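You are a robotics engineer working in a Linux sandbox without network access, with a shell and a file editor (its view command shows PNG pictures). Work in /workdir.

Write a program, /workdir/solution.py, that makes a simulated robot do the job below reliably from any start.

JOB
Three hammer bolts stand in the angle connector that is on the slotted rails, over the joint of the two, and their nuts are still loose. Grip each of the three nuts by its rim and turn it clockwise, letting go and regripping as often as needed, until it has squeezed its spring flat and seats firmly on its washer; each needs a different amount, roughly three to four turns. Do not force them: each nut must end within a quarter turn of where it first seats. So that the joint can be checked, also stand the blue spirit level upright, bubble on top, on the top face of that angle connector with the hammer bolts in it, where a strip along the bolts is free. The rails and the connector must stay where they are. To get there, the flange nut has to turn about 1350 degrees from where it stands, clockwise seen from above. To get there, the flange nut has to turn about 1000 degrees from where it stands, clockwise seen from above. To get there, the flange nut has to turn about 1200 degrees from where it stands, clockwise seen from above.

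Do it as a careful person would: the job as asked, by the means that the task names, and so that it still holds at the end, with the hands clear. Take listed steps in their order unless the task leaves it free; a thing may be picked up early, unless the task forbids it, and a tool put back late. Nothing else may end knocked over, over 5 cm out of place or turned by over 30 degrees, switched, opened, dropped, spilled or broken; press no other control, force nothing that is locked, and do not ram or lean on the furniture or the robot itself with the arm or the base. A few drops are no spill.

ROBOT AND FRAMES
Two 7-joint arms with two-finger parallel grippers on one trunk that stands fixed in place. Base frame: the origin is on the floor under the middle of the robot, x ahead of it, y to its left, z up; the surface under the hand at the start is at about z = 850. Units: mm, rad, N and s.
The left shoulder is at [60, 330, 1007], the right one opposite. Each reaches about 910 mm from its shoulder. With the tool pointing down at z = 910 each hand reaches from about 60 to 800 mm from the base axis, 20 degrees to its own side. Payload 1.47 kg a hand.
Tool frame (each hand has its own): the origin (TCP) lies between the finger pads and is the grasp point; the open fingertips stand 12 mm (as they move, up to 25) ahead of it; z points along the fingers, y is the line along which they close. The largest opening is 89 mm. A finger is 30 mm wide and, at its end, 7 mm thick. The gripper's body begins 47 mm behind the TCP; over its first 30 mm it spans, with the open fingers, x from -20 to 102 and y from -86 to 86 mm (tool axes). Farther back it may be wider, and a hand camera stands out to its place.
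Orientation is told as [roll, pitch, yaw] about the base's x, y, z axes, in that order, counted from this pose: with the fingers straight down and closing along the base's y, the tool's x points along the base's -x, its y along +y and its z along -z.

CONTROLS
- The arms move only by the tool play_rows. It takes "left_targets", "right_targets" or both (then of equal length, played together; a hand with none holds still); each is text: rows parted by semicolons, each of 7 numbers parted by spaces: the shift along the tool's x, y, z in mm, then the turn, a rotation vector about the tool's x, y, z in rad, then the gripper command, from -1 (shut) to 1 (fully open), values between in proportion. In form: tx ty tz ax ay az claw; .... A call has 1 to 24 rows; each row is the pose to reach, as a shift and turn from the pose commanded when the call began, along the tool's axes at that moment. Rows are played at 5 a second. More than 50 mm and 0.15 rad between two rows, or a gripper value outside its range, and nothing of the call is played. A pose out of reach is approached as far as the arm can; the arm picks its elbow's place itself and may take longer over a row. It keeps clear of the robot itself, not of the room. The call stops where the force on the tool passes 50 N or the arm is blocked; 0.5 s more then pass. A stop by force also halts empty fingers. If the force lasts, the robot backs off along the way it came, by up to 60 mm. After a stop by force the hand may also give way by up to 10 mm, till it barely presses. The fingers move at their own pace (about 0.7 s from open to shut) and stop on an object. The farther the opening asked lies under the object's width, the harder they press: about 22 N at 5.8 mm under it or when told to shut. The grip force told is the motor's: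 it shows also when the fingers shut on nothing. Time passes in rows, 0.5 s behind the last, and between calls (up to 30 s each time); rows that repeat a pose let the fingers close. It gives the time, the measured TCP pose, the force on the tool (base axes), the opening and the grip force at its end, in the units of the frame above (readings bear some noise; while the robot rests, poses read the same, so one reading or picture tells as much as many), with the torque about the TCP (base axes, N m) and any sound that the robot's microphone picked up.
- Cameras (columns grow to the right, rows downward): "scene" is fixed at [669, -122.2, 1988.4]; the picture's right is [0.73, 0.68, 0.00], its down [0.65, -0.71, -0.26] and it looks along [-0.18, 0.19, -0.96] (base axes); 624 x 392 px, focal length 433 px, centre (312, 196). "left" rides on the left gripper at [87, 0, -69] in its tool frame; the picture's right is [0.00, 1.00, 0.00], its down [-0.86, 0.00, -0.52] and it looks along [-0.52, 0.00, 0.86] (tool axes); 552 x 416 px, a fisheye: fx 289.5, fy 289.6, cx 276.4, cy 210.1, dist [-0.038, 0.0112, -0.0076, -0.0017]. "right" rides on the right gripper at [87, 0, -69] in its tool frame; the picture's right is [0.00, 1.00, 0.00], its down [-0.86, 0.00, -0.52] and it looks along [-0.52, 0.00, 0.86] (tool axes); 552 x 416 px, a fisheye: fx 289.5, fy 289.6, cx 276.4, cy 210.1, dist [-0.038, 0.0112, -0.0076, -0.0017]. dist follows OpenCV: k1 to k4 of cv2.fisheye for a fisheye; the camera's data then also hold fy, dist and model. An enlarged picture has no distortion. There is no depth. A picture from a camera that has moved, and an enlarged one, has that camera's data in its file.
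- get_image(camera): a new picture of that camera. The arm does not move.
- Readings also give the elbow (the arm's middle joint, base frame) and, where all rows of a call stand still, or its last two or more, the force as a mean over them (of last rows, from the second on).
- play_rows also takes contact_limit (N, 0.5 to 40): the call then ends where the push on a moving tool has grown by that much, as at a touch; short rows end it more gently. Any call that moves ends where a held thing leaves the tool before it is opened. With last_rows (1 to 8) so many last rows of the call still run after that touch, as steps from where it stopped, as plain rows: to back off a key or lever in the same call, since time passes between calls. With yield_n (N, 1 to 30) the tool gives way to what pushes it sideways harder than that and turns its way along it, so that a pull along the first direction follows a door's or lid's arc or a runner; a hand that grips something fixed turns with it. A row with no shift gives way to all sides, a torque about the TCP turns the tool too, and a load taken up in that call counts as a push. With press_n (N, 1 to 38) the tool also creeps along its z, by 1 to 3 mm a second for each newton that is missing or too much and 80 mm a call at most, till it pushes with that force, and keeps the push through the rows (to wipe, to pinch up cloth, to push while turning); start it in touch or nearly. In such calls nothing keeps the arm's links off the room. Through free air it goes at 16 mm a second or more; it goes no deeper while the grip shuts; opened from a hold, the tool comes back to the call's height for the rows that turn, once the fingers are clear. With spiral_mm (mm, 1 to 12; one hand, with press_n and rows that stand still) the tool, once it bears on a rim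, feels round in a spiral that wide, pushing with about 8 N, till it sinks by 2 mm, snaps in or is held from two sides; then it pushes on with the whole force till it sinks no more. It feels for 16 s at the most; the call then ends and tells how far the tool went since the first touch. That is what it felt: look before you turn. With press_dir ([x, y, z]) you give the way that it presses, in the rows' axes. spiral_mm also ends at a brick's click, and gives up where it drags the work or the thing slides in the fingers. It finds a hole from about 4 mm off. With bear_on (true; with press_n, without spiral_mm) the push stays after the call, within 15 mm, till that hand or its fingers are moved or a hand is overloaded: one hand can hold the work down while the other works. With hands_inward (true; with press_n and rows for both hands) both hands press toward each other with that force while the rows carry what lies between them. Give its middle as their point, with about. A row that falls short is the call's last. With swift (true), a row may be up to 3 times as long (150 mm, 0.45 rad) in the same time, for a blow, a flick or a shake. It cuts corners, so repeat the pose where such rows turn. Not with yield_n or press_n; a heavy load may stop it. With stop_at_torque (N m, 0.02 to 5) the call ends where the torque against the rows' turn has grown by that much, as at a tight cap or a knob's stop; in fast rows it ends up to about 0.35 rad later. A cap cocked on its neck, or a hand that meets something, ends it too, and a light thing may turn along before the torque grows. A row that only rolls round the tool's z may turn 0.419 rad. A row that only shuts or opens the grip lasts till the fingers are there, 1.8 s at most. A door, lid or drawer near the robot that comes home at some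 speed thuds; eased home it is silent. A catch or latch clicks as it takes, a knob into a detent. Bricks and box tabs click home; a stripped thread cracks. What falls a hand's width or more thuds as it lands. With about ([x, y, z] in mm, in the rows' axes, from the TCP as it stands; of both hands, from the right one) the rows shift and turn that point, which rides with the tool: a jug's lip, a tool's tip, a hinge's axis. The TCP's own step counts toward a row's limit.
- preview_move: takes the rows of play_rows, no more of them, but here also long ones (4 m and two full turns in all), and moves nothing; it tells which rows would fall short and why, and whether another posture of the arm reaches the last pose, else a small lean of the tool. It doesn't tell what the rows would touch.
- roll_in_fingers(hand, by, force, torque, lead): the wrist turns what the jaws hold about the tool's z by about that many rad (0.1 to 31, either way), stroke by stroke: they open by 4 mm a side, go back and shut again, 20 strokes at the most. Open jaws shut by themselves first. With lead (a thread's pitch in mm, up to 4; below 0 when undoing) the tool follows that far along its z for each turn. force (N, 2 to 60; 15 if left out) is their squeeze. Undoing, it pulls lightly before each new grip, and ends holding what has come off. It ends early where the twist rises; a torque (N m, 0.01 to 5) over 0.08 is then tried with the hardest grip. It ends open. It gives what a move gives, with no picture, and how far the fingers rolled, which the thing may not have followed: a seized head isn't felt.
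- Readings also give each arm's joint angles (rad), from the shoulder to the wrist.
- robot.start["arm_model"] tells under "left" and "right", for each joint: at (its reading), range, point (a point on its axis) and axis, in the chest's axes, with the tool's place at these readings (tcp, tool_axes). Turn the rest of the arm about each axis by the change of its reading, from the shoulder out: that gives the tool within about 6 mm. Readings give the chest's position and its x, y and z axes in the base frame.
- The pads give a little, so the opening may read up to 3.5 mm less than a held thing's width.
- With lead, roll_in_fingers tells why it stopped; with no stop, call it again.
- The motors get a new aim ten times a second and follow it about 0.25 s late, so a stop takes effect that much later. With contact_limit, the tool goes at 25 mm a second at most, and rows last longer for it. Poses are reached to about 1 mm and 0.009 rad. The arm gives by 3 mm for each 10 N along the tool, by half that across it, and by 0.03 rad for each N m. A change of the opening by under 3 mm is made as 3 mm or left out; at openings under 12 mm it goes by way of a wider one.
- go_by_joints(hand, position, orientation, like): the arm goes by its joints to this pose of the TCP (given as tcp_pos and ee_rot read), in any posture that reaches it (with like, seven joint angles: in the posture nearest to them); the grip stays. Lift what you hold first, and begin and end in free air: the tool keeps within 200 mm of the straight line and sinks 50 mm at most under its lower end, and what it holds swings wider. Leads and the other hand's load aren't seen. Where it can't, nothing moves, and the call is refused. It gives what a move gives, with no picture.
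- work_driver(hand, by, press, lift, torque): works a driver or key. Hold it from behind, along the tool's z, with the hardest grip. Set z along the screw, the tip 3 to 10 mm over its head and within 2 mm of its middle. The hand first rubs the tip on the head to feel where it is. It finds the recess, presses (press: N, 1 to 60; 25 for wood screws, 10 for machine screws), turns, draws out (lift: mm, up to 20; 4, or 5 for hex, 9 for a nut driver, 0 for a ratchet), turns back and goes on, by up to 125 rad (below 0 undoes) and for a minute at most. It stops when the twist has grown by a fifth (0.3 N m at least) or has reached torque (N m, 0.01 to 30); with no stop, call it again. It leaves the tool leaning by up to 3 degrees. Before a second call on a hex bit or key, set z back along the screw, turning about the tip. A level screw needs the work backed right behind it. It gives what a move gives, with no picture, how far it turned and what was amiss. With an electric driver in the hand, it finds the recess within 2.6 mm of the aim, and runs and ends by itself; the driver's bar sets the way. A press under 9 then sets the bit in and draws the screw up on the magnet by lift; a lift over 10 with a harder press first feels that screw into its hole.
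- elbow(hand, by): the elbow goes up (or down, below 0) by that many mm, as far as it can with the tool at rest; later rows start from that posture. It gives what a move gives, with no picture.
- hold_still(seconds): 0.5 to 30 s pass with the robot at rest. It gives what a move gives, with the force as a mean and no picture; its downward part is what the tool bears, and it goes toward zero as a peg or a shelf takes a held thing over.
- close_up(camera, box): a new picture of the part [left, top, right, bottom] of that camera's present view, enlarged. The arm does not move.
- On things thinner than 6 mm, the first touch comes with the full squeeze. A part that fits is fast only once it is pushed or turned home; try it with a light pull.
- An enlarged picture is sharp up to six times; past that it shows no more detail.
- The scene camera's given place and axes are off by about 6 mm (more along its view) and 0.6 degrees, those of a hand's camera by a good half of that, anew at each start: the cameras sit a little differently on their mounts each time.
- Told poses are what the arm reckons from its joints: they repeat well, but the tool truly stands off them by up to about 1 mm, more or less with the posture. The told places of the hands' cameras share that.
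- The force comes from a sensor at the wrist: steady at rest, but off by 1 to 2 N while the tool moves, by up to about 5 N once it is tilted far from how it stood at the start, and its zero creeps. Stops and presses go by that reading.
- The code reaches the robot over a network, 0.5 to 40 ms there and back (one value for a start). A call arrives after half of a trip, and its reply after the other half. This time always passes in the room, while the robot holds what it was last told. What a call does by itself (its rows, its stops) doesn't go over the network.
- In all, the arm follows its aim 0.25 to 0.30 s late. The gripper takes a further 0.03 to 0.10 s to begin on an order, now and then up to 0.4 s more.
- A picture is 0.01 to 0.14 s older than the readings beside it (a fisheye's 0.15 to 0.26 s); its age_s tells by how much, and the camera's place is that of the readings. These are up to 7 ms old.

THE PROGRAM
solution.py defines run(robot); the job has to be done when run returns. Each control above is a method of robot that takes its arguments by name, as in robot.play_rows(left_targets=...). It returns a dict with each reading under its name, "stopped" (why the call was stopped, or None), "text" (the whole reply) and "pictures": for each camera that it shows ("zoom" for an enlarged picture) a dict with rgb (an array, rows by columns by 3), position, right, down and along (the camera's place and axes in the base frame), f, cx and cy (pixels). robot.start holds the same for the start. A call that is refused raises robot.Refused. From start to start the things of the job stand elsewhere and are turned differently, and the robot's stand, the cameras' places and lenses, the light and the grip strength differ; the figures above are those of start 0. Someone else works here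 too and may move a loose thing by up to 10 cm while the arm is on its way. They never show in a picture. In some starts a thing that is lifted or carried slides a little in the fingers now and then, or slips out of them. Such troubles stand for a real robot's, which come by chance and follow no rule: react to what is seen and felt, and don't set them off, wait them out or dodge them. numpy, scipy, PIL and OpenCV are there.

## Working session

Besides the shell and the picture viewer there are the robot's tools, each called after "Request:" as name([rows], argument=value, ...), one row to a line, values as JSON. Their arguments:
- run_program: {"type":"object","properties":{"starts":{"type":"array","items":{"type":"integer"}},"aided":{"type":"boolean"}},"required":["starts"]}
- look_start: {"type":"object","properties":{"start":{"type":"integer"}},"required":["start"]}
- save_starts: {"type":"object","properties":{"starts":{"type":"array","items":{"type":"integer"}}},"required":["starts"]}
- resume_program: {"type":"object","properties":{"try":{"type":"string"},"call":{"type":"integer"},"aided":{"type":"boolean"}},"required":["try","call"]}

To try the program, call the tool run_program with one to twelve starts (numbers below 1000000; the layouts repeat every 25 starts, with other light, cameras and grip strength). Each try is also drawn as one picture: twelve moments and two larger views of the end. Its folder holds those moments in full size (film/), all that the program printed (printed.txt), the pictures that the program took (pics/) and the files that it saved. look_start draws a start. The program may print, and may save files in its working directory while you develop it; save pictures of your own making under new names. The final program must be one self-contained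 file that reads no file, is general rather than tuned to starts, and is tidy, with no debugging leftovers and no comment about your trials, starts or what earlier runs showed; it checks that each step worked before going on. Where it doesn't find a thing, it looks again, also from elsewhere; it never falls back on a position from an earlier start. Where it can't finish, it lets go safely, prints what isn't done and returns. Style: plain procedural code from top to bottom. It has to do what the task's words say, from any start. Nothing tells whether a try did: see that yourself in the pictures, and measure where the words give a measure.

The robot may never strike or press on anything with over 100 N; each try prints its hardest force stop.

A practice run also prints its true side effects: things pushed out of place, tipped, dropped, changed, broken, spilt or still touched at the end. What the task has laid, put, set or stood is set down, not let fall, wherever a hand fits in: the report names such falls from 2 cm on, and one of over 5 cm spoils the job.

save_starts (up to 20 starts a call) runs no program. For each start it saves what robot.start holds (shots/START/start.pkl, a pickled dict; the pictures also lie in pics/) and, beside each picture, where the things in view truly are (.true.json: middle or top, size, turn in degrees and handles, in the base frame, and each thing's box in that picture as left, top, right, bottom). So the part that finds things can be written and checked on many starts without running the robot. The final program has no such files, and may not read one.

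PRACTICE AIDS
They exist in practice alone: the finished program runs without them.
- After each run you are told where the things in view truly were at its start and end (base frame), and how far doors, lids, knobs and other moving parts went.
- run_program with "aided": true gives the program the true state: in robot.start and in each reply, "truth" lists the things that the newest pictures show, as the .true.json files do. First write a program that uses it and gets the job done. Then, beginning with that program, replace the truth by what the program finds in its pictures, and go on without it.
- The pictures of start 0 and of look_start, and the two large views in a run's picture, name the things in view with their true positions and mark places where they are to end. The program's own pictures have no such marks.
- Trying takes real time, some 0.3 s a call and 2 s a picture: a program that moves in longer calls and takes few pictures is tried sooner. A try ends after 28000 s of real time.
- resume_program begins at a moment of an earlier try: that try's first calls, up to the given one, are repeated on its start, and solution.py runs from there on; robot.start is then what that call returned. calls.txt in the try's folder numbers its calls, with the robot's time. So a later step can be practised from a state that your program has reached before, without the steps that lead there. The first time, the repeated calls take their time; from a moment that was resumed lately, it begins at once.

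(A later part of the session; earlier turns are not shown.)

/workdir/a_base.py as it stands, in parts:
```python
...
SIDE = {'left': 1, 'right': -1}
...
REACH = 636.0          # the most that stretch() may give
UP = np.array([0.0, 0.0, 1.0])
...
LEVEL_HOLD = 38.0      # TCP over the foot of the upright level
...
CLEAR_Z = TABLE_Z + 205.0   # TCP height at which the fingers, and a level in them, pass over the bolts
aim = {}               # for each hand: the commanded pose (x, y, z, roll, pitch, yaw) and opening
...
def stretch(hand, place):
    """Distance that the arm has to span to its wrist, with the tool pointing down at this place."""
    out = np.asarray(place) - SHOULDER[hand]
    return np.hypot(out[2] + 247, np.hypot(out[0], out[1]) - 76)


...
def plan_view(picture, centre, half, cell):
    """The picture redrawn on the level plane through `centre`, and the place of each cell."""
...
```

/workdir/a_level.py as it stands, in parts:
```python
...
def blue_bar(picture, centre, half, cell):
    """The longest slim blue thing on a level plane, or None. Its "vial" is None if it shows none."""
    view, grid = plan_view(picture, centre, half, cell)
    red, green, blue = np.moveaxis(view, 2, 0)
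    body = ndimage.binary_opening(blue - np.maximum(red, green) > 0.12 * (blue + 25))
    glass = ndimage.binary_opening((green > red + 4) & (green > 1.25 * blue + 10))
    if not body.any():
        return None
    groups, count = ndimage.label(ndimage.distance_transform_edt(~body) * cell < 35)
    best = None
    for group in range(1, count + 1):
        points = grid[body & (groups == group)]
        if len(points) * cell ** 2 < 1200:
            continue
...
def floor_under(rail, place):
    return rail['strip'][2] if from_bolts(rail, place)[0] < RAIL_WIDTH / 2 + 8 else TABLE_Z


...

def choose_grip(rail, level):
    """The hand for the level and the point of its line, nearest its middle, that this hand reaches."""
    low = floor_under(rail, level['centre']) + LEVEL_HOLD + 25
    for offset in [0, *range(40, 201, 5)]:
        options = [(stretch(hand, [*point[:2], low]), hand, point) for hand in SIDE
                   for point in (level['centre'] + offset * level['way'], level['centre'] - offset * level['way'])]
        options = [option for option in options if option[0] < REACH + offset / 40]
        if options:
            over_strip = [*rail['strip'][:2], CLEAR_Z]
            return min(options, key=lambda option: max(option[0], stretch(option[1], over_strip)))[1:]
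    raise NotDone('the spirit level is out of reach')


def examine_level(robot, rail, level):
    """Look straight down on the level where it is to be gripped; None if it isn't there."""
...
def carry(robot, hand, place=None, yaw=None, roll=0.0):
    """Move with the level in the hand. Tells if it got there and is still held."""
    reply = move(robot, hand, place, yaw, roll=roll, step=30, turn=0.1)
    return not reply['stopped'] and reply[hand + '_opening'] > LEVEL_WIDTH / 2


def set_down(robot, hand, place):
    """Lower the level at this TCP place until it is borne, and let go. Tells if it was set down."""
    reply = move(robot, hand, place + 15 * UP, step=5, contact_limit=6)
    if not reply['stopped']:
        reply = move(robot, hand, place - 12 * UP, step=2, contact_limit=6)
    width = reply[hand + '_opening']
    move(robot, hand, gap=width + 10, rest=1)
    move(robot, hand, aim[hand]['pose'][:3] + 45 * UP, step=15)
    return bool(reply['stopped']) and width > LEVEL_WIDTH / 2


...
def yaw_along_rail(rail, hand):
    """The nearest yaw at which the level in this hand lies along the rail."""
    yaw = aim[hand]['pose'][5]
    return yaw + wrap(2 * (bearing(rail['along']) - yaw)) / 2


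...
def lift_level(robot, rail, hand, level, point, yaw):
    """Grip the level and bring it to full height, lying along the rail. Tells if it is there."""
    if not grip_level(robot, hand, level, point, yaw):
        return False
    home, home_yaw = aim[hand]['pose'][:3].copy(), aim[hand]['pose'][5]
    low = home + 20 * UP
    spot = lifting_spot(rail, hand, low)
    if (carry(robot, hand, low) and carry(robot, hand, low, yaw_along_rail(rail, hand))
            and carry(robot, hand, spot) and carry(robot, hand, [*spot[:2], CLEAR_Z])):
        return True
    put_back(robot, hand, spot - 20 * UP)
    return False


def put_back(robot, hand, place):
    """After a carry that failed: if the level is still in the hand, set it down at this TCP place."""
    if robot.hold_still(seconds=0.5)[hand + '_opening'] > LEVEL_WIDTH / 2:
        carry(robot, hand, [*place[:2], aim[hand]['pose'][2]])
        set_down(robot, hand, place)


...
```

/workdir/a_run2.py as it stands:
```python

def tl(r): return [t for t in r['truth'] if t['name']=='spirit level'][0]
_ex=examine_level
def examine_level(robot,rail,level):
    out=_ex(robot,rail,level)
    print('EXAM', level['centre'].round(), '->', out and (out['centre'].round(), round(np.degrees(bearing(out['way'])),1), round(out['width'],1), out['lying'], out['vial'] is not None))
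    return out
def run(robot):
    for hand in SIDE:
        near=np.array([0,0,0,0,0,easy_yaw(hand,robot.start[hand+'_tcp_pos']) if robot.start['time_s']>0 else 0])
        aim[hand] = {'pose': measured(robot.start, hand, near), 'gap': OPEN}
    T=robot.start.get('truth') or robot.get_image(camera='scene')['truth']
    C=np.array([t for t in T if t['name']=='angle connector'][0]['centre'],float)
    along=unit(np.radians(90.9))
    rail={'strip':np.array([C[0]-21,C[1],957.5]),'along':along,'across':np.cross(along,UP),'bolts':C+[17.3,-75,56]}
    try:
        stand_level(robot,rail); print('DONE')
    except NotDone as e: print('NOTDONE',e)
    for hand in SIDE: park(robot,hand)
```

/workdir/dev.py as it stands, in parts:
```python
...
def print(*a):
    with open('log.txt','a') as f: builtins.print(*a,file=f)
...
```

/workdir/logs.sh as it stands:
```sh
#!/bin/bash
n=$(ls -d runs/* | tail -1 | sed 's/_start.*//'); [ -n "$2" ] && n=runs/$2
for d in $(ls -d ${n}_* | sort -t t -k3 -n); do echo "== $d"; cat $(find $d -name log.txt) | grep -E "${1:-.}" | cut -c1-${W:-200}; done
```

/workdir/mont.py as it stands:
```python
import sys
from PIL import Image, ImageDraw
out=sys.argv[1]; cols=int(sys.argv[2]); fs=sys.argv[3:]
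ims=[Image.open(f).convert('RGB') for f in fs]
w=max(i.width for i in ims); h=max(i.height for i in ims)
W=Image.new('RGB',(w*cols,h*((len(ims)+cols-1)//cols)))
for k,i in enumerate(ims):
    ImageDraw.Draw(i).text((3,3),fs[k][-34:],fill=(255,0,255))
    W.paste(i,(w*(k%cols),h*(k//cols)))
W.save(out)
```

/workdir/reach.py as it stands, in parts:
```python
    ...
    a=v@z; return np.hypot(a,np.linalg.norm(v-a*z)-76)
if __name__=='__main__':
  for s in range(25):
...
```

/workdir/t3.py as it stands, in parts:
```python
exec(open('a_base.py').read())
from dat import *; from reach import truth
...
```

```bash
cd /workdir; ./logs.sh 'EXAM|DONE|left the|blocked|short|heard' ; cat runs/017_start2/*/log.txt runs/017_start2/log.txt 2>/dev/null | cut -c1-220
```

```text
== runs/017_start0
EXAM [818. 215. 875.] -> (array([826., 222., 902.]), np.float64(130.4), np.float64(22.1), np.False_, False)
EXAM [677. 211. 875.] -> (array([682., 215., 902.]), np.float64(91.1), np.float64(23.2), np.False_, True)
EXAM [413. 123. 958.] -> (array([ 418.,  123., 1010.]), np.float64(90.6), np.float64(25.2), np.False_, True)
DONE
== runs/017_start2
EXAM [804. 143. 875.] -> (array([804., 143., 902.]), np.float64(166.7), np.float64(22.2), np.False_, False)
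EXAM [638. 109. 875.] -> (array([648., 108., 902.]), np.float64(90.7), np.float64(22.8), np.False_, True)
EXAM [363.  73. 958.] -> (array([367.,  75., 980.]), np.float64(90.5), np.float64(42.3), np.True_, True)
EXAM [349.  72. 982.] -> (array([ 362.,   73., 1010.]), np.float64(90.5), np.float64(23.8), np.False_, True)
EXAM [363.  73. 958.] -> (array([ 368.,   72., 1010.]), np.float64(90.0), np.float64(37.0), np.False_, True)
DONE
== runs/017_start3
EXAM [804. 227. 875.] -> (array([810., 234., 902.]), np.float64(115.3), np.float64(22.6), np.False_, True)
EXAM [673. 229. 875.] -> (array([681., 231., 902.]), np.float64(91.2), np.float64(23.2), np.False_, True)
EXAM [413. 173. 958.] -> (array([ 422.,  173., 1010.]), np.float64(90.6), np.float64(36.7), np.False_, True)
DONE
== runs/017_start4
NOTDONE the spirit level is out of reach
== runs/017_start6
EXAM [798. 113. 875.] -> (array([797., 102., 902.]), np.float64(173.5), np.float64(21.8), np.False_, False)
EXAM [655. 141. 875.] -> (array([662., 128., 902.]), np.float64(91.3), np.float64(22.8), np.False_, True)
EXAM [463.  73. 958.] -> (array([ 465.,   72., 1010.]), np.float64(91.0), np.float64(24.7), np.False_, True)
DONE
== runs/017_start7
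EXAM [798. 117. 875.] -> (array([793., 110., 902.]), np.float64(147.5), np.float64(22.1), np.False_, False)
EXAM [664. 146. 875.] -> (array([659., 136., 902.]), np.float64(91.4), np.float64(23.9), np.False_, True)
EXAM [463.  73. 958.] -> (array([ 462.,   73., 1010.]), np.float64(90.6), np.float64(24.3), np.False_, True)
DONE
== runs/017_start8
EXAM [803. 251. 875.] -> (array([778., 247., 902.]), np.float64(36.2), np.float64(23.8), np.False_, True)
EXAM [703. 269. 875.] -> (array([684., 269., 902.]), np.float64(90.6), np.float64(24.2), np.False_, True)
EXAM [463. 173. 958.] -> (array([ 464.,  174., 1010.]), np.float64(90.3), np.float64(25.6), np.False_, True)
DONE
== runs/017_start9
EXAM [604. -44. 875.] -> (array([602., -34., 902.]), np.float64(86.8), np.float64(23.3), np.False_, True)
EXAM [413. 123. 958.] -> (array([ 413.,  120., 1010.]), np.float64(91.4), np.float64(24.0), np.False_, True)
DONE
  . 2.8 stand_level/spot_level/park l p 250.9 420.0 1219.7 r 0.00 -0.00 0.00 F 0.1 0.2 0.0 T -0.02 0.02 0.00 o 88.8 [700, 1050, 850] [(810, 142, 876, -13, 0)] 
  . 5.8 stand_level/spot_level/park r p 249.9 -419.2 1220.9 r 0.00 -0.00 -0.00 F 0.1 -0.3 0.1 T 0.05 0.01 0.00 o 88.8 [700, 1050, 850] [(810, 142, 876, -13, 0)] 
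  . stand_level/spot_level/look get_image {'camera': 'scene'} [(810, 142, 876, -13, 0)]
  . 11.7 stand_level/examine_level/examine_level/travel l p 669.6 175.8 1054.8 r 0.00 -0.01 2.90 F 0.0 0.1 0.1 T -0.01 0.00 0.00 o 88.8 [700, 1050, 850] [(810, 142, 876, -13, 0)] 
  . stand_level/examine_level/examine_level/look get_image {'camera': 'left'} [(810, 142, 876, -13, 0)]
EXAM [804. 143. 875.] -> (array([804., 143., 902.]), np.float64(166.7), np.float64(22.2), np.False_, False)
  . 12.7 stand_level/pull_near/grip_level/travel l p 663.1 177.0 1054.7 r -0.00 -0.00 2.91 F 0.2 0.1 0.0 T -0.02 0.03 0.00 o 45.6 [700, 1050, 850] [(810, 142, 876, -13, 0)] 
  . 14.8 stand_level/pull_near/grip_level l p 731.0 159.2 937.9 r -0.00 0.00 2.91 F 0.0 0.1 0.0 T -0.02 0.02 0.00 o 45.6 [700, 1050, 850] [(810, 142, 876, -13, 0)] 
  . 18.2 stand_level/pull_near/grip_level l p 730.8 159.8 887.7 r -0.00 0.00 2.91 F 0.0 0.2 0.1 T -0.02 0.00 0.00 o 45.6 [700, 1050, 850] [(810, 142, 876, -13, 0)] 
  . 18.9 stand_level/pull_near/grip_level l p 730.9 160.0 887.6 r -0.00 0.00 2.91 F 0.3 0.6 0.0 T -0.05 -0.07 0.11 o 22.0 [700, 1050, 850] [(810, 141, 876, -13, 0)] 
  . 23.1 stand_level/pull_near/carry l p 730.1 159.8 888.7 r 0.00 -0.00 1.58 F 0.1 0.0 -0.7 T 0.06 -0.01 0.06 o 22.0 [700, 1050, 850] [(731, 78, 877, -89, 0)] 
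  . 24.2 stand_level/pull_near/carry l p 647.2 190.1 888.0 r 0.00 0.00 1.58 F 0.3 -0.3 -1.0 T 0.27 0.03 0.00 o 22.0 [700, 1050, 850] [(648, 108, 877, -89, 0)] 
  . 26.0 stand_level/pull_near l p 648.1 190.2 888.3 r 0.00 0.00 1.58 F 0.1 0.0 0.1 T 0.00 0.02 -0.02 o 41.6 [700, 1050, 850] [(648, 108, 876, -89, 0)] 
  . 26.9 stand_level/pull_near l p 648.0 190.7 933.6 r 0.00 0.00 1.58 F 0.0 0.1 -0.4 T -0.01 0.00 -0.01 o 41.6 [700, 1050, 850] [(648, 108, 876, -89, 0)] 
  . 28.1 stand_level/spot_level/park/rise l p 647.9 190.2 1054.4 r -0.00 0.00 1.58 F 0.2 0.0 -0.3 T 0.01 0.03 0.00 o 41.6 [700, 1050, 850] [(648, 108, 876, -89, 0)] 
  . 31.7 stand_level/spot_level/park l p 251.1 420.0 1220.9 r -0.00 0.00 1.58 F 0.1 0.2 -0.2 T -0.03 0.01 -0.01 o 41.6 [700, 1050, 850] [(648, 108, 876, -89, 0)] 
  . stand_level/spot_level/look get_image {'camera': 'scene'} [(648, 108, 876, -89, 0)]
  . 35.6 stand_level/examine_level/examine_level/travel l p 579.9 132.5 1055.2 r -0.00 0.00 2.78 F 0.0 0.1 -0.2 T 0.00 0.00 -0.01 o 88.3 [700, 1050, 850] [(648, 108, 876, -89, 0)] 
  . stand_level/examine_level/examine_level/look get_image {'camera': 'left'} [(648, 108, 876, -89, 0)]
EXAM [638. 109. 875.] -> (array([648., 108., 902.]), np.float64(90.7), np.float64(22.8), np.False_, True)
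  . 36.8 stand_level/bring_to_strip/lift_level/grip_level/travel l p 579.9 132.5 1055.1 r 0.00 0.01 1.58 F -0.6 0.3 0.1 T -0.02 -0.07 0.00 o 46.3 [700, 1050, 850] [(648, 108, 876, -89, 0)] 
  . 37.9 stand_level/bring_to_strip/lift_level/grip_level/travel l p 647.3 108.7 1054.0 r 0.01 0.01 1.58 F 0.0 0.1 -0.3 T -0.02 0.00 0.00 o 46.3 [700, 1050, 850] [(648, 108, 876, -89, 0)] 
  . 39.2 stand_level/bring_to_strip/lift_level/grip_level l p 647.2 107.7 937.8 r 0.00 0.00 1.58 F -0.1 0.0 -0.4 T 0.01 -0.01 0.00 o 46.3 [700, 1050, 850] [(648, 108, 876, -89, 0)] 
  . 41.8 stand_level/bring_to_strip/lift_level/grip_level l p 647.5 107.8 888.3 r 0.00 0.00 1.58 F 0.1 0.2 0.2 T -0.03 0.01 0.00 o 46.3 [700, 1050, 850] [(648, 108, 876, -89, 0)] 
  . 43.1 stand_level/bring_to_strip/lift_level/grip_level l p 647.2 108.1 888.3 r -0.00 0.00 1.58 F -0.6 0.4 0.3 T 0.02 0.01 0.01 o 22.0 [700, 1050, 850] [(647, 108, 876, -89, 0)] 
  . 44.0 stand_level/bring_to_strip/lift_level/carry l p 647.4 107.6 907.4 r 0.00 0.00 1.58 F 0.1 0.0 -3.8 T 0.01 0.02 0.01 o 22.0 [700, 1050, 850] [(647, 108, 895, -89, 0)] 
  . 44.8 stand_level/bring_to_strip/lift_level/carry l p 647.3 107.7 907.5 r 0.00 0.00 1.58 F -0.2 0.1 -4.2 T -0.02 -0.02 0.00 o 22.0 [700, 1050, 850] [(647, 108, 895, -89, 0)] 
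  . 45.5 stand_level/bring_to_strip/lift_level/carry l p 647.4 107.7 907.6 r 0.00 0.00 1.58 F -0.2 0.2 -4.2 T -0.02 -0.03 -0.01 o 22.0 [700, 1050, 850] [(647, 108, 895, -89, 0)] 
  . 47.2 stand_level/bring_to_strip/lift_level/carry l p 647.8 107.7 1054.3 r 0.00 0.00 1.58 F -0.1 0.2 -4.1 T -0.04 -0.01 0.00 o 22.0 [700, 1050, 850] [(647, 108, 1042, -89, 0)] 
  . 49.9 stand_level/bring_to_strip/carry l p 362.7 73.3 1054.7 r 0.00 0.00 1.58 F 0.1 0.2 -4.2 T -0.03 0.01 0.01 o 22.0 [700, 1050, 850] [(362, 74, 1043, -89, 0)] 
  . 52.3 stand_level/bring_to_strip/set_down l p 362.4 72.7 1010.5 r 0.00 0.00 1.58 F 0.0 0.2 -4.1 T -0.03 0.01 0.00 o 22.0 [700, 1050, 850] [(362, 73, 998, -89, 0)] 
  . 54.9 stand_level/bring_to_strip/set_down l p 362.8 73.0 996.2 r 0.00 0.00 1.58 F 0.1 0.0 -2.7 T -0.01 -0.02 0.02 o 22.0 [700, 1050, 850] [(362, 74, 984, -89, 0)] stopped in row 11 (left hand): the force on the tool c
  . 55.8 stand_level/bring_to_strip/set_down l p 362.8 73.0 996.3 r -0.00 0.00 1.58 F -0.1 0.1 0.0 T -0.01 -0.01 0.00 o 31.6 [700, 1050, 850] [(362, 74, 984, -89, 0)] 
  . 57.2 stand_level/bring_to_strip/set_down l p 362.7 72.6 1040.9 r -0.00 -0.01 1.59 F -0.2 0.1 -0.1 T 0.00 0.00 0.00 o 31.6 [700, 1050, 850] [(362, 74, 984, -89, 0)] 
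  . 57.9 stand_level/stands_on_strip/examine_level/examine_level/travel/rise l p 362.9 72.7 1055.5 r -0.00 -0.00 1.59 F 0.0 0.1 0.1 T -0.01 0.02 0.00 o 31.6 [700, 1050, 850] [(362, 74, 984, -89, 0)] 
  . 60.1 stand_level/stands_on_strip/examine_level/examine_level/travel l p 315.6 113.5 1162.7 r 0.01 0.00 2.44 F 0.0 0.1 -0.1 T -0.01 0.00 -0.01 o 88.8 [700, 1050, 850] [(362, 74, 984, -89, 0)] 
  . stand_level/stands_on_strip/examine_level/examine_level/look get_image {'camera': 'left'} [(362, 74, 984, -89, 0)]
EXAM [363.  73. 958.] -> (array([367.,  75., 980.]), np.float64(90.5), np.float64(42.3), np.True_, True)
  . 63.1 stand_level/spot_level/park l p 250.7 418.4 1220.6 r -0.00 -0.00 2.44 F 0.0 0.1 0.1 T -0.01 0.02 0.00 o 88.8 [700, 1050, 850] [(362, 74, 984, -89, 0)] 
  . stand_level/spot_level/look get_image {'camera': 'scene'} [(362, 74, 984, -89, 0)]
  . 66.4 stand_level/examine_level/examine_level/travel l p 302.7 113.8 1162.7 r -0.00 -0.00 2.41 F -0.1 0.0 0.1 T 0.00 0.00 0.00 o 88.8 [700, 1050, 850] [(362, 74, 984, -89, 0)] 
  . stand_level/examine_level/examine_level/look get_image {'camera': 'left'} [(362, 74, 984, -89, 0)]
EXAM [349.  72. 982.] -> (array([ 362.,   73., 1010.]), np.float64(90.5), np.float64(23.8), np.False_, True)
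  . 68.4 stand_level/bring_to_strip/lift_level/grip_level/travel l p 361.8 72.6 1055.0 r 0.00 0.00 1.58 F 0.0 0.0 -0.2 T 0.01 0.00 -0.01 o 36.0 [700, 1050, 850] [(362, 74, 984, -89, 0)] 
  . 69.2 stand_level/bring_to_strip/lift_level/grip_level l p 361.7 73.6 1045.5 r 0.00 0.00 1.58 F 0.0 0.1 0.3 T -0.01 0.01 -0.01 o 36.0 [700, 1050, 850] [(362, 74, 984, -89, 0)] 
  . 71.7 stand_level/bring_to_strip/lift_level/grip_level l p 361.8 73.4 995.6 r 0.00 0.00 1.58 F -0.1 0.1 0.2 T -0.01 0.00 0.01 o 36.0 [700, 1050, 850] [(362, 74, 984, -89, 0)] 
  . 73.0 stand_level/bring_to_strip/lift_level/grip_level l p 361.9 73.4 995.9 r -0.00 -0.00 1.58 F 0.1 -0.1 0.3 T 0.04 -0.06 -0.14 o 22.0 [700, 1050, 850] [(361, 73, 984, -90, 0)] 
  . 73.9 stand_level/bring_to_strip/lift_level/carry l p 361.9 73.1 1015.9 r 0.00 -0.00 1.58 F 0.0 0.0 -4.0 T 0.01 -0.01 -0.01 o 22.0 [700, 1050, 850] [(361, 73, 1004, -89, 0)] 
  . 74.7 stand_level/bring_to_strip/lift_level/carry l p 362.0 73.1 1015.6 r 0.00 -0.00 1.58 F -0.1 -0.1 -3.9 T 0.01 -0.03 -0.01 o 22.0 [700, 1050, 850] [(361, 73, 1004, -89, 0)] 
  . 75.4 stand_level/bring_to_strip/lift_level/carry l p 362.0 73.1 1015.7 r 0.00 -0.00 1.58 F 0.0 0.0 -4.0 T -0.01 -0.01 -0.01 o 22.0 [700, 1050, 850] [(362, 73, 1004, -89, 0)] 
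  . 76.4 stand_level/bring_to_strip/lift_level/carry l p 361.4 73.4 1055.4 r -0.00 -0.00 1.58 F 0.1 0.1 -4.1 T -0.01 0.01 0.01 o 22.0 [700, 1050, 850] [(361, 73, 1044, -89, 0)] 
  . 77.1 stand_level/bring_to_strip/carry l p 362.7 72.5 1054.8 r 0.00 -0.00 1.58 F 0.0 0.0 -3.9 T -0.01 0.00 -0.01 o 22.0 [700, 1050, 850] [(362, 73, 1043, -89, 0)] 
  . 79.5 stand_level/bring_to_strip/set_down l p 363.0 72.9 1010.2 r 0.00 -0.00 1.58 F 0.1 0.1 -3.9 T 0.00 0.02 0.00 o 22.0 [700, 1050, 850] [(363, 73, 998, -90, 0)] 
  . 82.2 stand_level/bring_to_strip/set_down l p 363.1 73.0 996.0 r 0.00 -0.00 1.58 F -0.1 0.1 -2.1 T 0.05 -0.01 0.05 o 22.0 [700, 1050, 850] [(363, 73, 984, -90, 0)] stopped in row 11 (left hand): the force on the tool 
  . 83.1 stand_level/bring_to_strip/set_down l p 363.1 72.9 996.1 r -0.00 -0.00 1.58 F 0.0 0.0 0.3 T 0.02 0.00 0.00 o 31.6 [700, 1050, 850] [(363, 73, 984, -89, 0)] 
  . 84.5 stand_level/bring_to_strip/set_down l p 363.0 73.1 1041.1 r -0.00 -0.00 1.58 F -0.1 0.1 0.1 T 0.00 0.01 -0.01 o 31.6 [700, 1050, 850] [(363, 73, 984, -89, 0)] 
  . 85.2 stand_level/stands_on_strip/examine_level/examine_level/travel/rise l p 362.9 73.2 1054.8 r -0.00 -0.00 1.58 F -0.1 0.1 0.1 T 0.00 -0.01 0.00 o 31.6 [700, 1050, 850] [(363, 73, 984, -89, 0)] 
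  . 87.4 stand_level/stands_on_strip/examine_level/examine_level/travel l p 314.9 113.1 1162.1 r 0.00 0.00 2.44 F 0.1 0.3 0.1 T -0.05 0.01 0.00 o 88.8 [700, 1050, 850] [(363, 73, 984, -89, 0)] 
  . stand_level/stands_on_strip/examine_level/examine_level/look get_image {'camera': 'left'} [(363, 73, 984, -89, 0)]
EXAM [363.  73. 958.] -> (array([ 368.,   72., 1010.]), np.float64(90.0), np.float64(37.0), np.False_, True)
DONE
  . 90.4 park l p 248.9 419.0 1219.6 r 0.00 0.00 2.44 F -0.1 0.1 0.2 T 0.00 0.00 -0.01 o 88.8 [700, 1050, 850] [(363, 73, 984, -89, 0)] 
```

```bash
cd /workdir && ls runs/017_start2/pics runs/017_start3/pics; python mont.py view/m.png 2 $(ls runs/017_start2/pics/*left.png | tail -3) $(ls runs/017_start3/pics/*left.png | tail -1)
```

```text
runs/017_start2/pics:
000_left.json
000_left.png
000_right.json
000_right.png
000_scene.json
000_scene.png
004_scene.json
004_scene.png
007_left.json
007_left.png
021_scene.json
021_scene.png
023_left.json
023_left.png
045_left.json
045_left.png
048_scene.json
048_scene.png
050_left.json
050_left.png
070_left.json
070_left.png

runs/017_start3/pics:
000_left.json
000_left.png
000_right.json
000_right.png
000_scene.json
000_scene.png
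003_scene.json
003_scene.png
006_left.json
006_left.png
021_scene.json
021_scene.png
023_left.json
023_left.png
046_left.json
046_left.png
```

View /workdir/view/m.png

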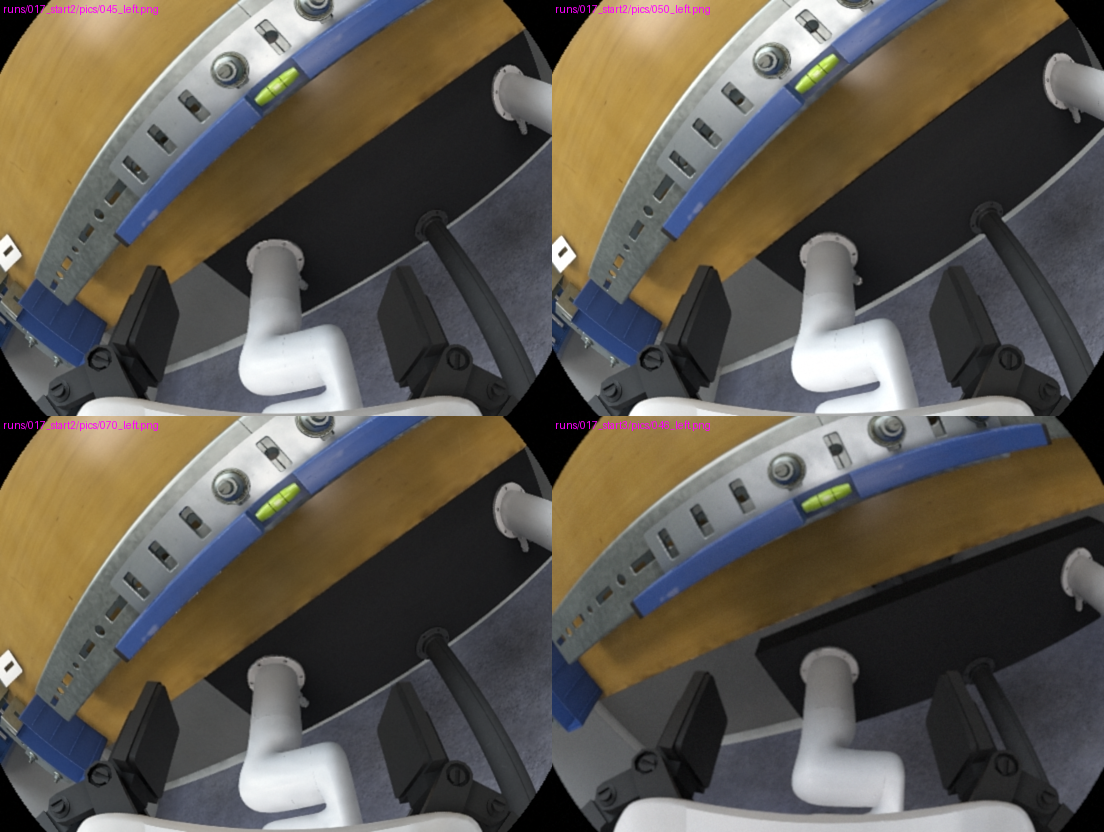

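```bash
cd /workdir && cat dat.py; cat runs/017_start2/pics/045_left.json; cat > t4.py <<'E'
import json,sys,numpy as np
from PIL import Image
exec(open('a_base.py').read()); exec(open('a_level.py').read())
def load(f):
    d=json.load(open(f.replace('.png','.json')))
    p={k:(np.array(v) if isinstance(v,list) else v) for k,v in d.items()}
    p['rgb']=np.array(Image.open(f).convert('RGB')); return p
if __name__=='__main__':
    rows=[]
    for f,c in [('runs/017_start2/pics/045_left.png',[363,73,1010]),('runs/017_start2/pics/050_left.png',[349,73,1010]),('runs/017_start3/pics/046_left.png',[413,173,1010])]:
        p=load(f); view,grid=plan_view(p,c,(60,170),1.0)
        r,g,b=np.moveaxis(view,2,0); s=(b-np.maximum(r,g))/(b+25)
        rows.append(np.hstack([view,np.dstack([np.clip(s*600,0,255)]*3),np.dstack([(s>0.12)*255]*3)]))
    Image.fromarray(np.vstack(rows).astype('u1')).resize((341*3*3//2,121*3*3//2)).save('view/m.png')
E
python t4.py
```

```text
import pickle,glob,numpy as np,cv2
def load(pat):
    out={}
    for f in sorted(glob.glob(f'runs/{pat}/**/data.pkl',recursive=True)):
        out[f.split('/')[1]]=pickle.load(open(f,'rb'))
    return out
def sheet(ims,cols,path,size=None):
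    if size: ims=[cv2.resize(i,size,interpolation=cv2.INTER_AREA) for i in ims]
    h=max(i.shape[0] for i in ims); w=max(i.shape[1] for i in ims)
    W=np.zeros((h*((len(ims)+cols-1)//cols),w*cols,3),np.uint8)
    for k,i in enumerate(ims):
        if i.ndim==2: i=np.dstack([i]*3)
        W[h*(k//cols):h*(k//cols)+i.shape[0],w*(k%cols):w*(k%cols)+i.shape[1]]=i
    cv2.imwrite(path,W[...,::-1])
{"position": [381.8, 57.2, 1232.7], "right": [-0.646, -0.7633, 0.0036], "down": [-0.6526, 0.5548, 0.516], "along": [-0.3958, 0.331, -0.8566], "f": 289.5, "cx": 276.4, "cy": 210.1, "fy": 289.6, "dist": [-0.038, 0.0112, -0.0076, -0.0017], "model": "fisheye", "age_s": 0.155}
```

View /workdir/view/m.png

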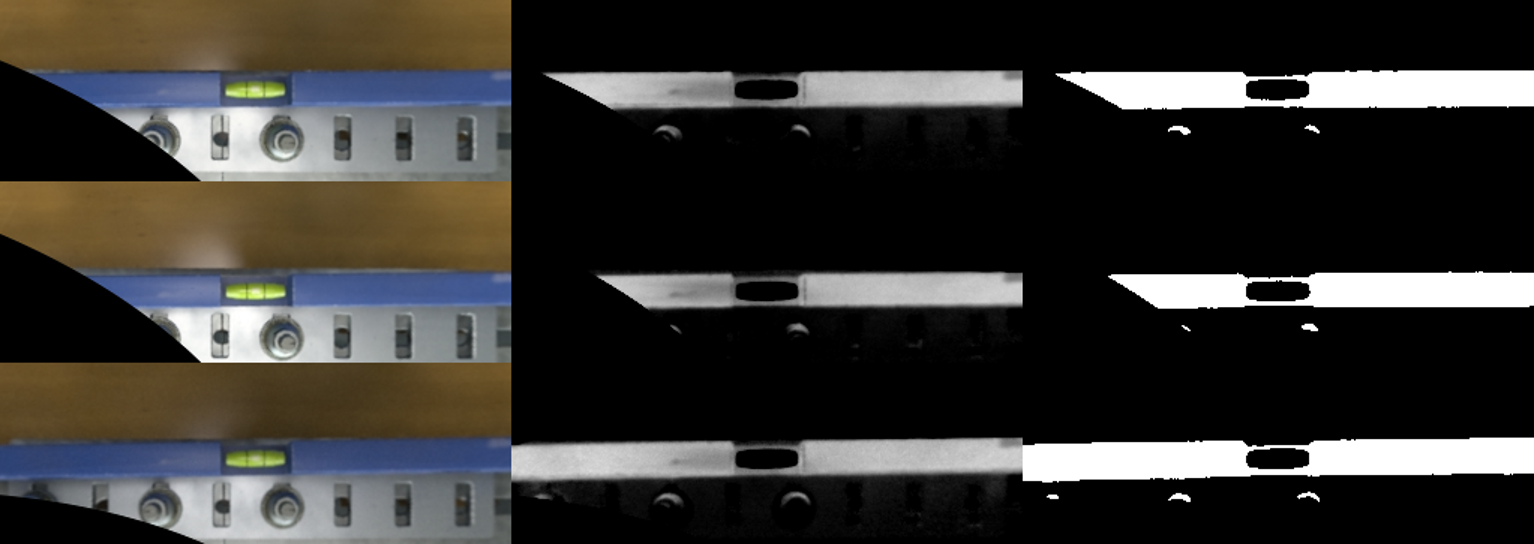

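```bash
cd /workdir && python - <<'E'
s=open('a_level.py').read()
s=s.replace("""    body = ndimage.binary_opening(blue - np.maximum(red, green) > 0.12 * (blue + 25))
""","""    body = ndimage.binary_opening(blue - np.maximum(red, green) > 0.12 * (blue + 25), np.ones([int(9 / cell)] * 2))
""")
open('a_level.py','w').write(s)
E
ls runs/017_start4/pics; python - <<'E'
import os; os.chdir('/workdir')
from t4 import *
import glob
f=sorted(glob.glob('runs/017_start4/pics/*scene.png'))[-1]
p=load(f)
for floor in (957.5,850):
    print(blue_bar(p,[650,0,floor+25],(450,700),2.5))
view,grid=plan_view(p,[650,0,875],(450,700),2.5)
Image.fromarray(np.hstack([np.pad(p['rgb'],((0,0),(0,0),(0,0))),np.pad(view.astype('u1'),((0,31),(0,0),(0,0)))])).save('view/m.png')
E
```

```text
000_left.json
000_left.png
000_right.json
000_right.png
000_scene.json
000_scene.png
004_scene.json
004_scene.png
{'centre': array([843.18334761,  85.82965832, 982.5       ]), 'way': array([-0.4427803 ,  0.89663014,  0.        ]), 'length': np.float64(403.31990395766434), 'width': np.float64(21.61787314865535), 'vial': array([842.30263158,  85.39473684, 982.5       ])}
{'centre': array([845.61050386,  81.22710666, 875.        ]), 'way': array([-0.4437965 ,  0.89612759,  0.        ]), 'length': np.float64(447.4794924285608), 'width': np.float64(23.886080617850553), 'vial': array([844.95,  80.9 , 875.  ])}
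```

View /workdir/view/m.png

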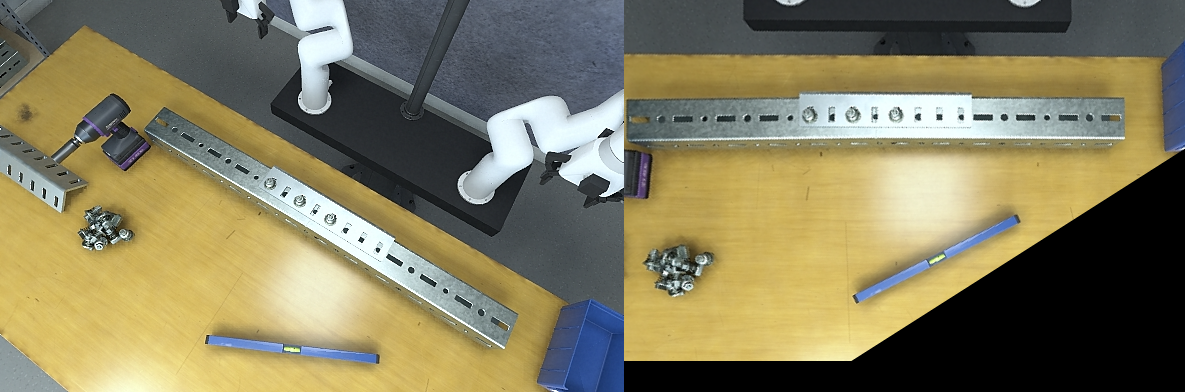

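```bash
cd /workdir && python - <<'E'
s=open('a_level.py').read()
old=s[s.index("def choose_grip"):s.index("def examine_level")]
new='''def choose_grip(rail, level):
    """The hand for the level and the point of its line, nearest its middle, that this hand reaches."""
    low = floor_under(rail, level['centre']) + LEVEL_HOLD + 25
    for offset in [0, *range(40, 206, 5)]:
        options = [(stretch(hand, [*point[:2], low]), hand, point) for hand in SIDE
                   for point in (level['centre'] + offset * level['way'], level['centre'] - offset * level['way'])]
        reached = [option for option in options if option[0] < REACH]
        if reached:
            over_strip = [*rail['strip'][:2], CLEAR_Z]
            return min(reached, key=lambda option: max(option[0], stretch(option[1], over_strip)))[1:]
    return min(options, key=lambda option: option[0])[1:]


'''
s=s.replace(old,new)
s=s.replace("""    if (carry(robot, hand, low) and carry(robot, hand, low, yaw_along_rail(rail, hand))
            and carry(robot, hand, spot) and carry(robot, hand, [*spot[:2], CLEAR_Z])):
        return True
    put_back(robot, hand, spot - 20 * UP)
    return False
""","""    if (carry(robot, hand, low) and hangs_evenly(robot, hand) and carry(robot, hand, low, yaw_along_rail(rail, hand))
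            and carry(robot, hand, spot) and carry(robot, hand, [*spot[:2], CLEAR_Z])):
        return True
    put_back(robot, hand, np.array([*aim[hand]['pose'][:2], home[2]]))
    return False
""")
s=s.replace("""    home, home_yaw = aim[hand]['pose'][:3].copy(), aim[hand]['pose'][5]
""","""    home = aim[hand]['pose'][:3].copy()
""")
s=s.replace('''def set_down(''','''def hangs_evenly(robot, hand):
    """Tells if the level is held near enough to its middle not to tip in the fingers."""
    return np.linalg.norm(robot.hold_still(seconds=0.5)[hand + '_ft_torque']) < 0.25


def set_down(''')
open('a_level.py','w').write(s)
E
cat a_base.py a_level.py a_run2.py dev.py > solution.py; python -c "import solution"
```

```text
(no output)
```

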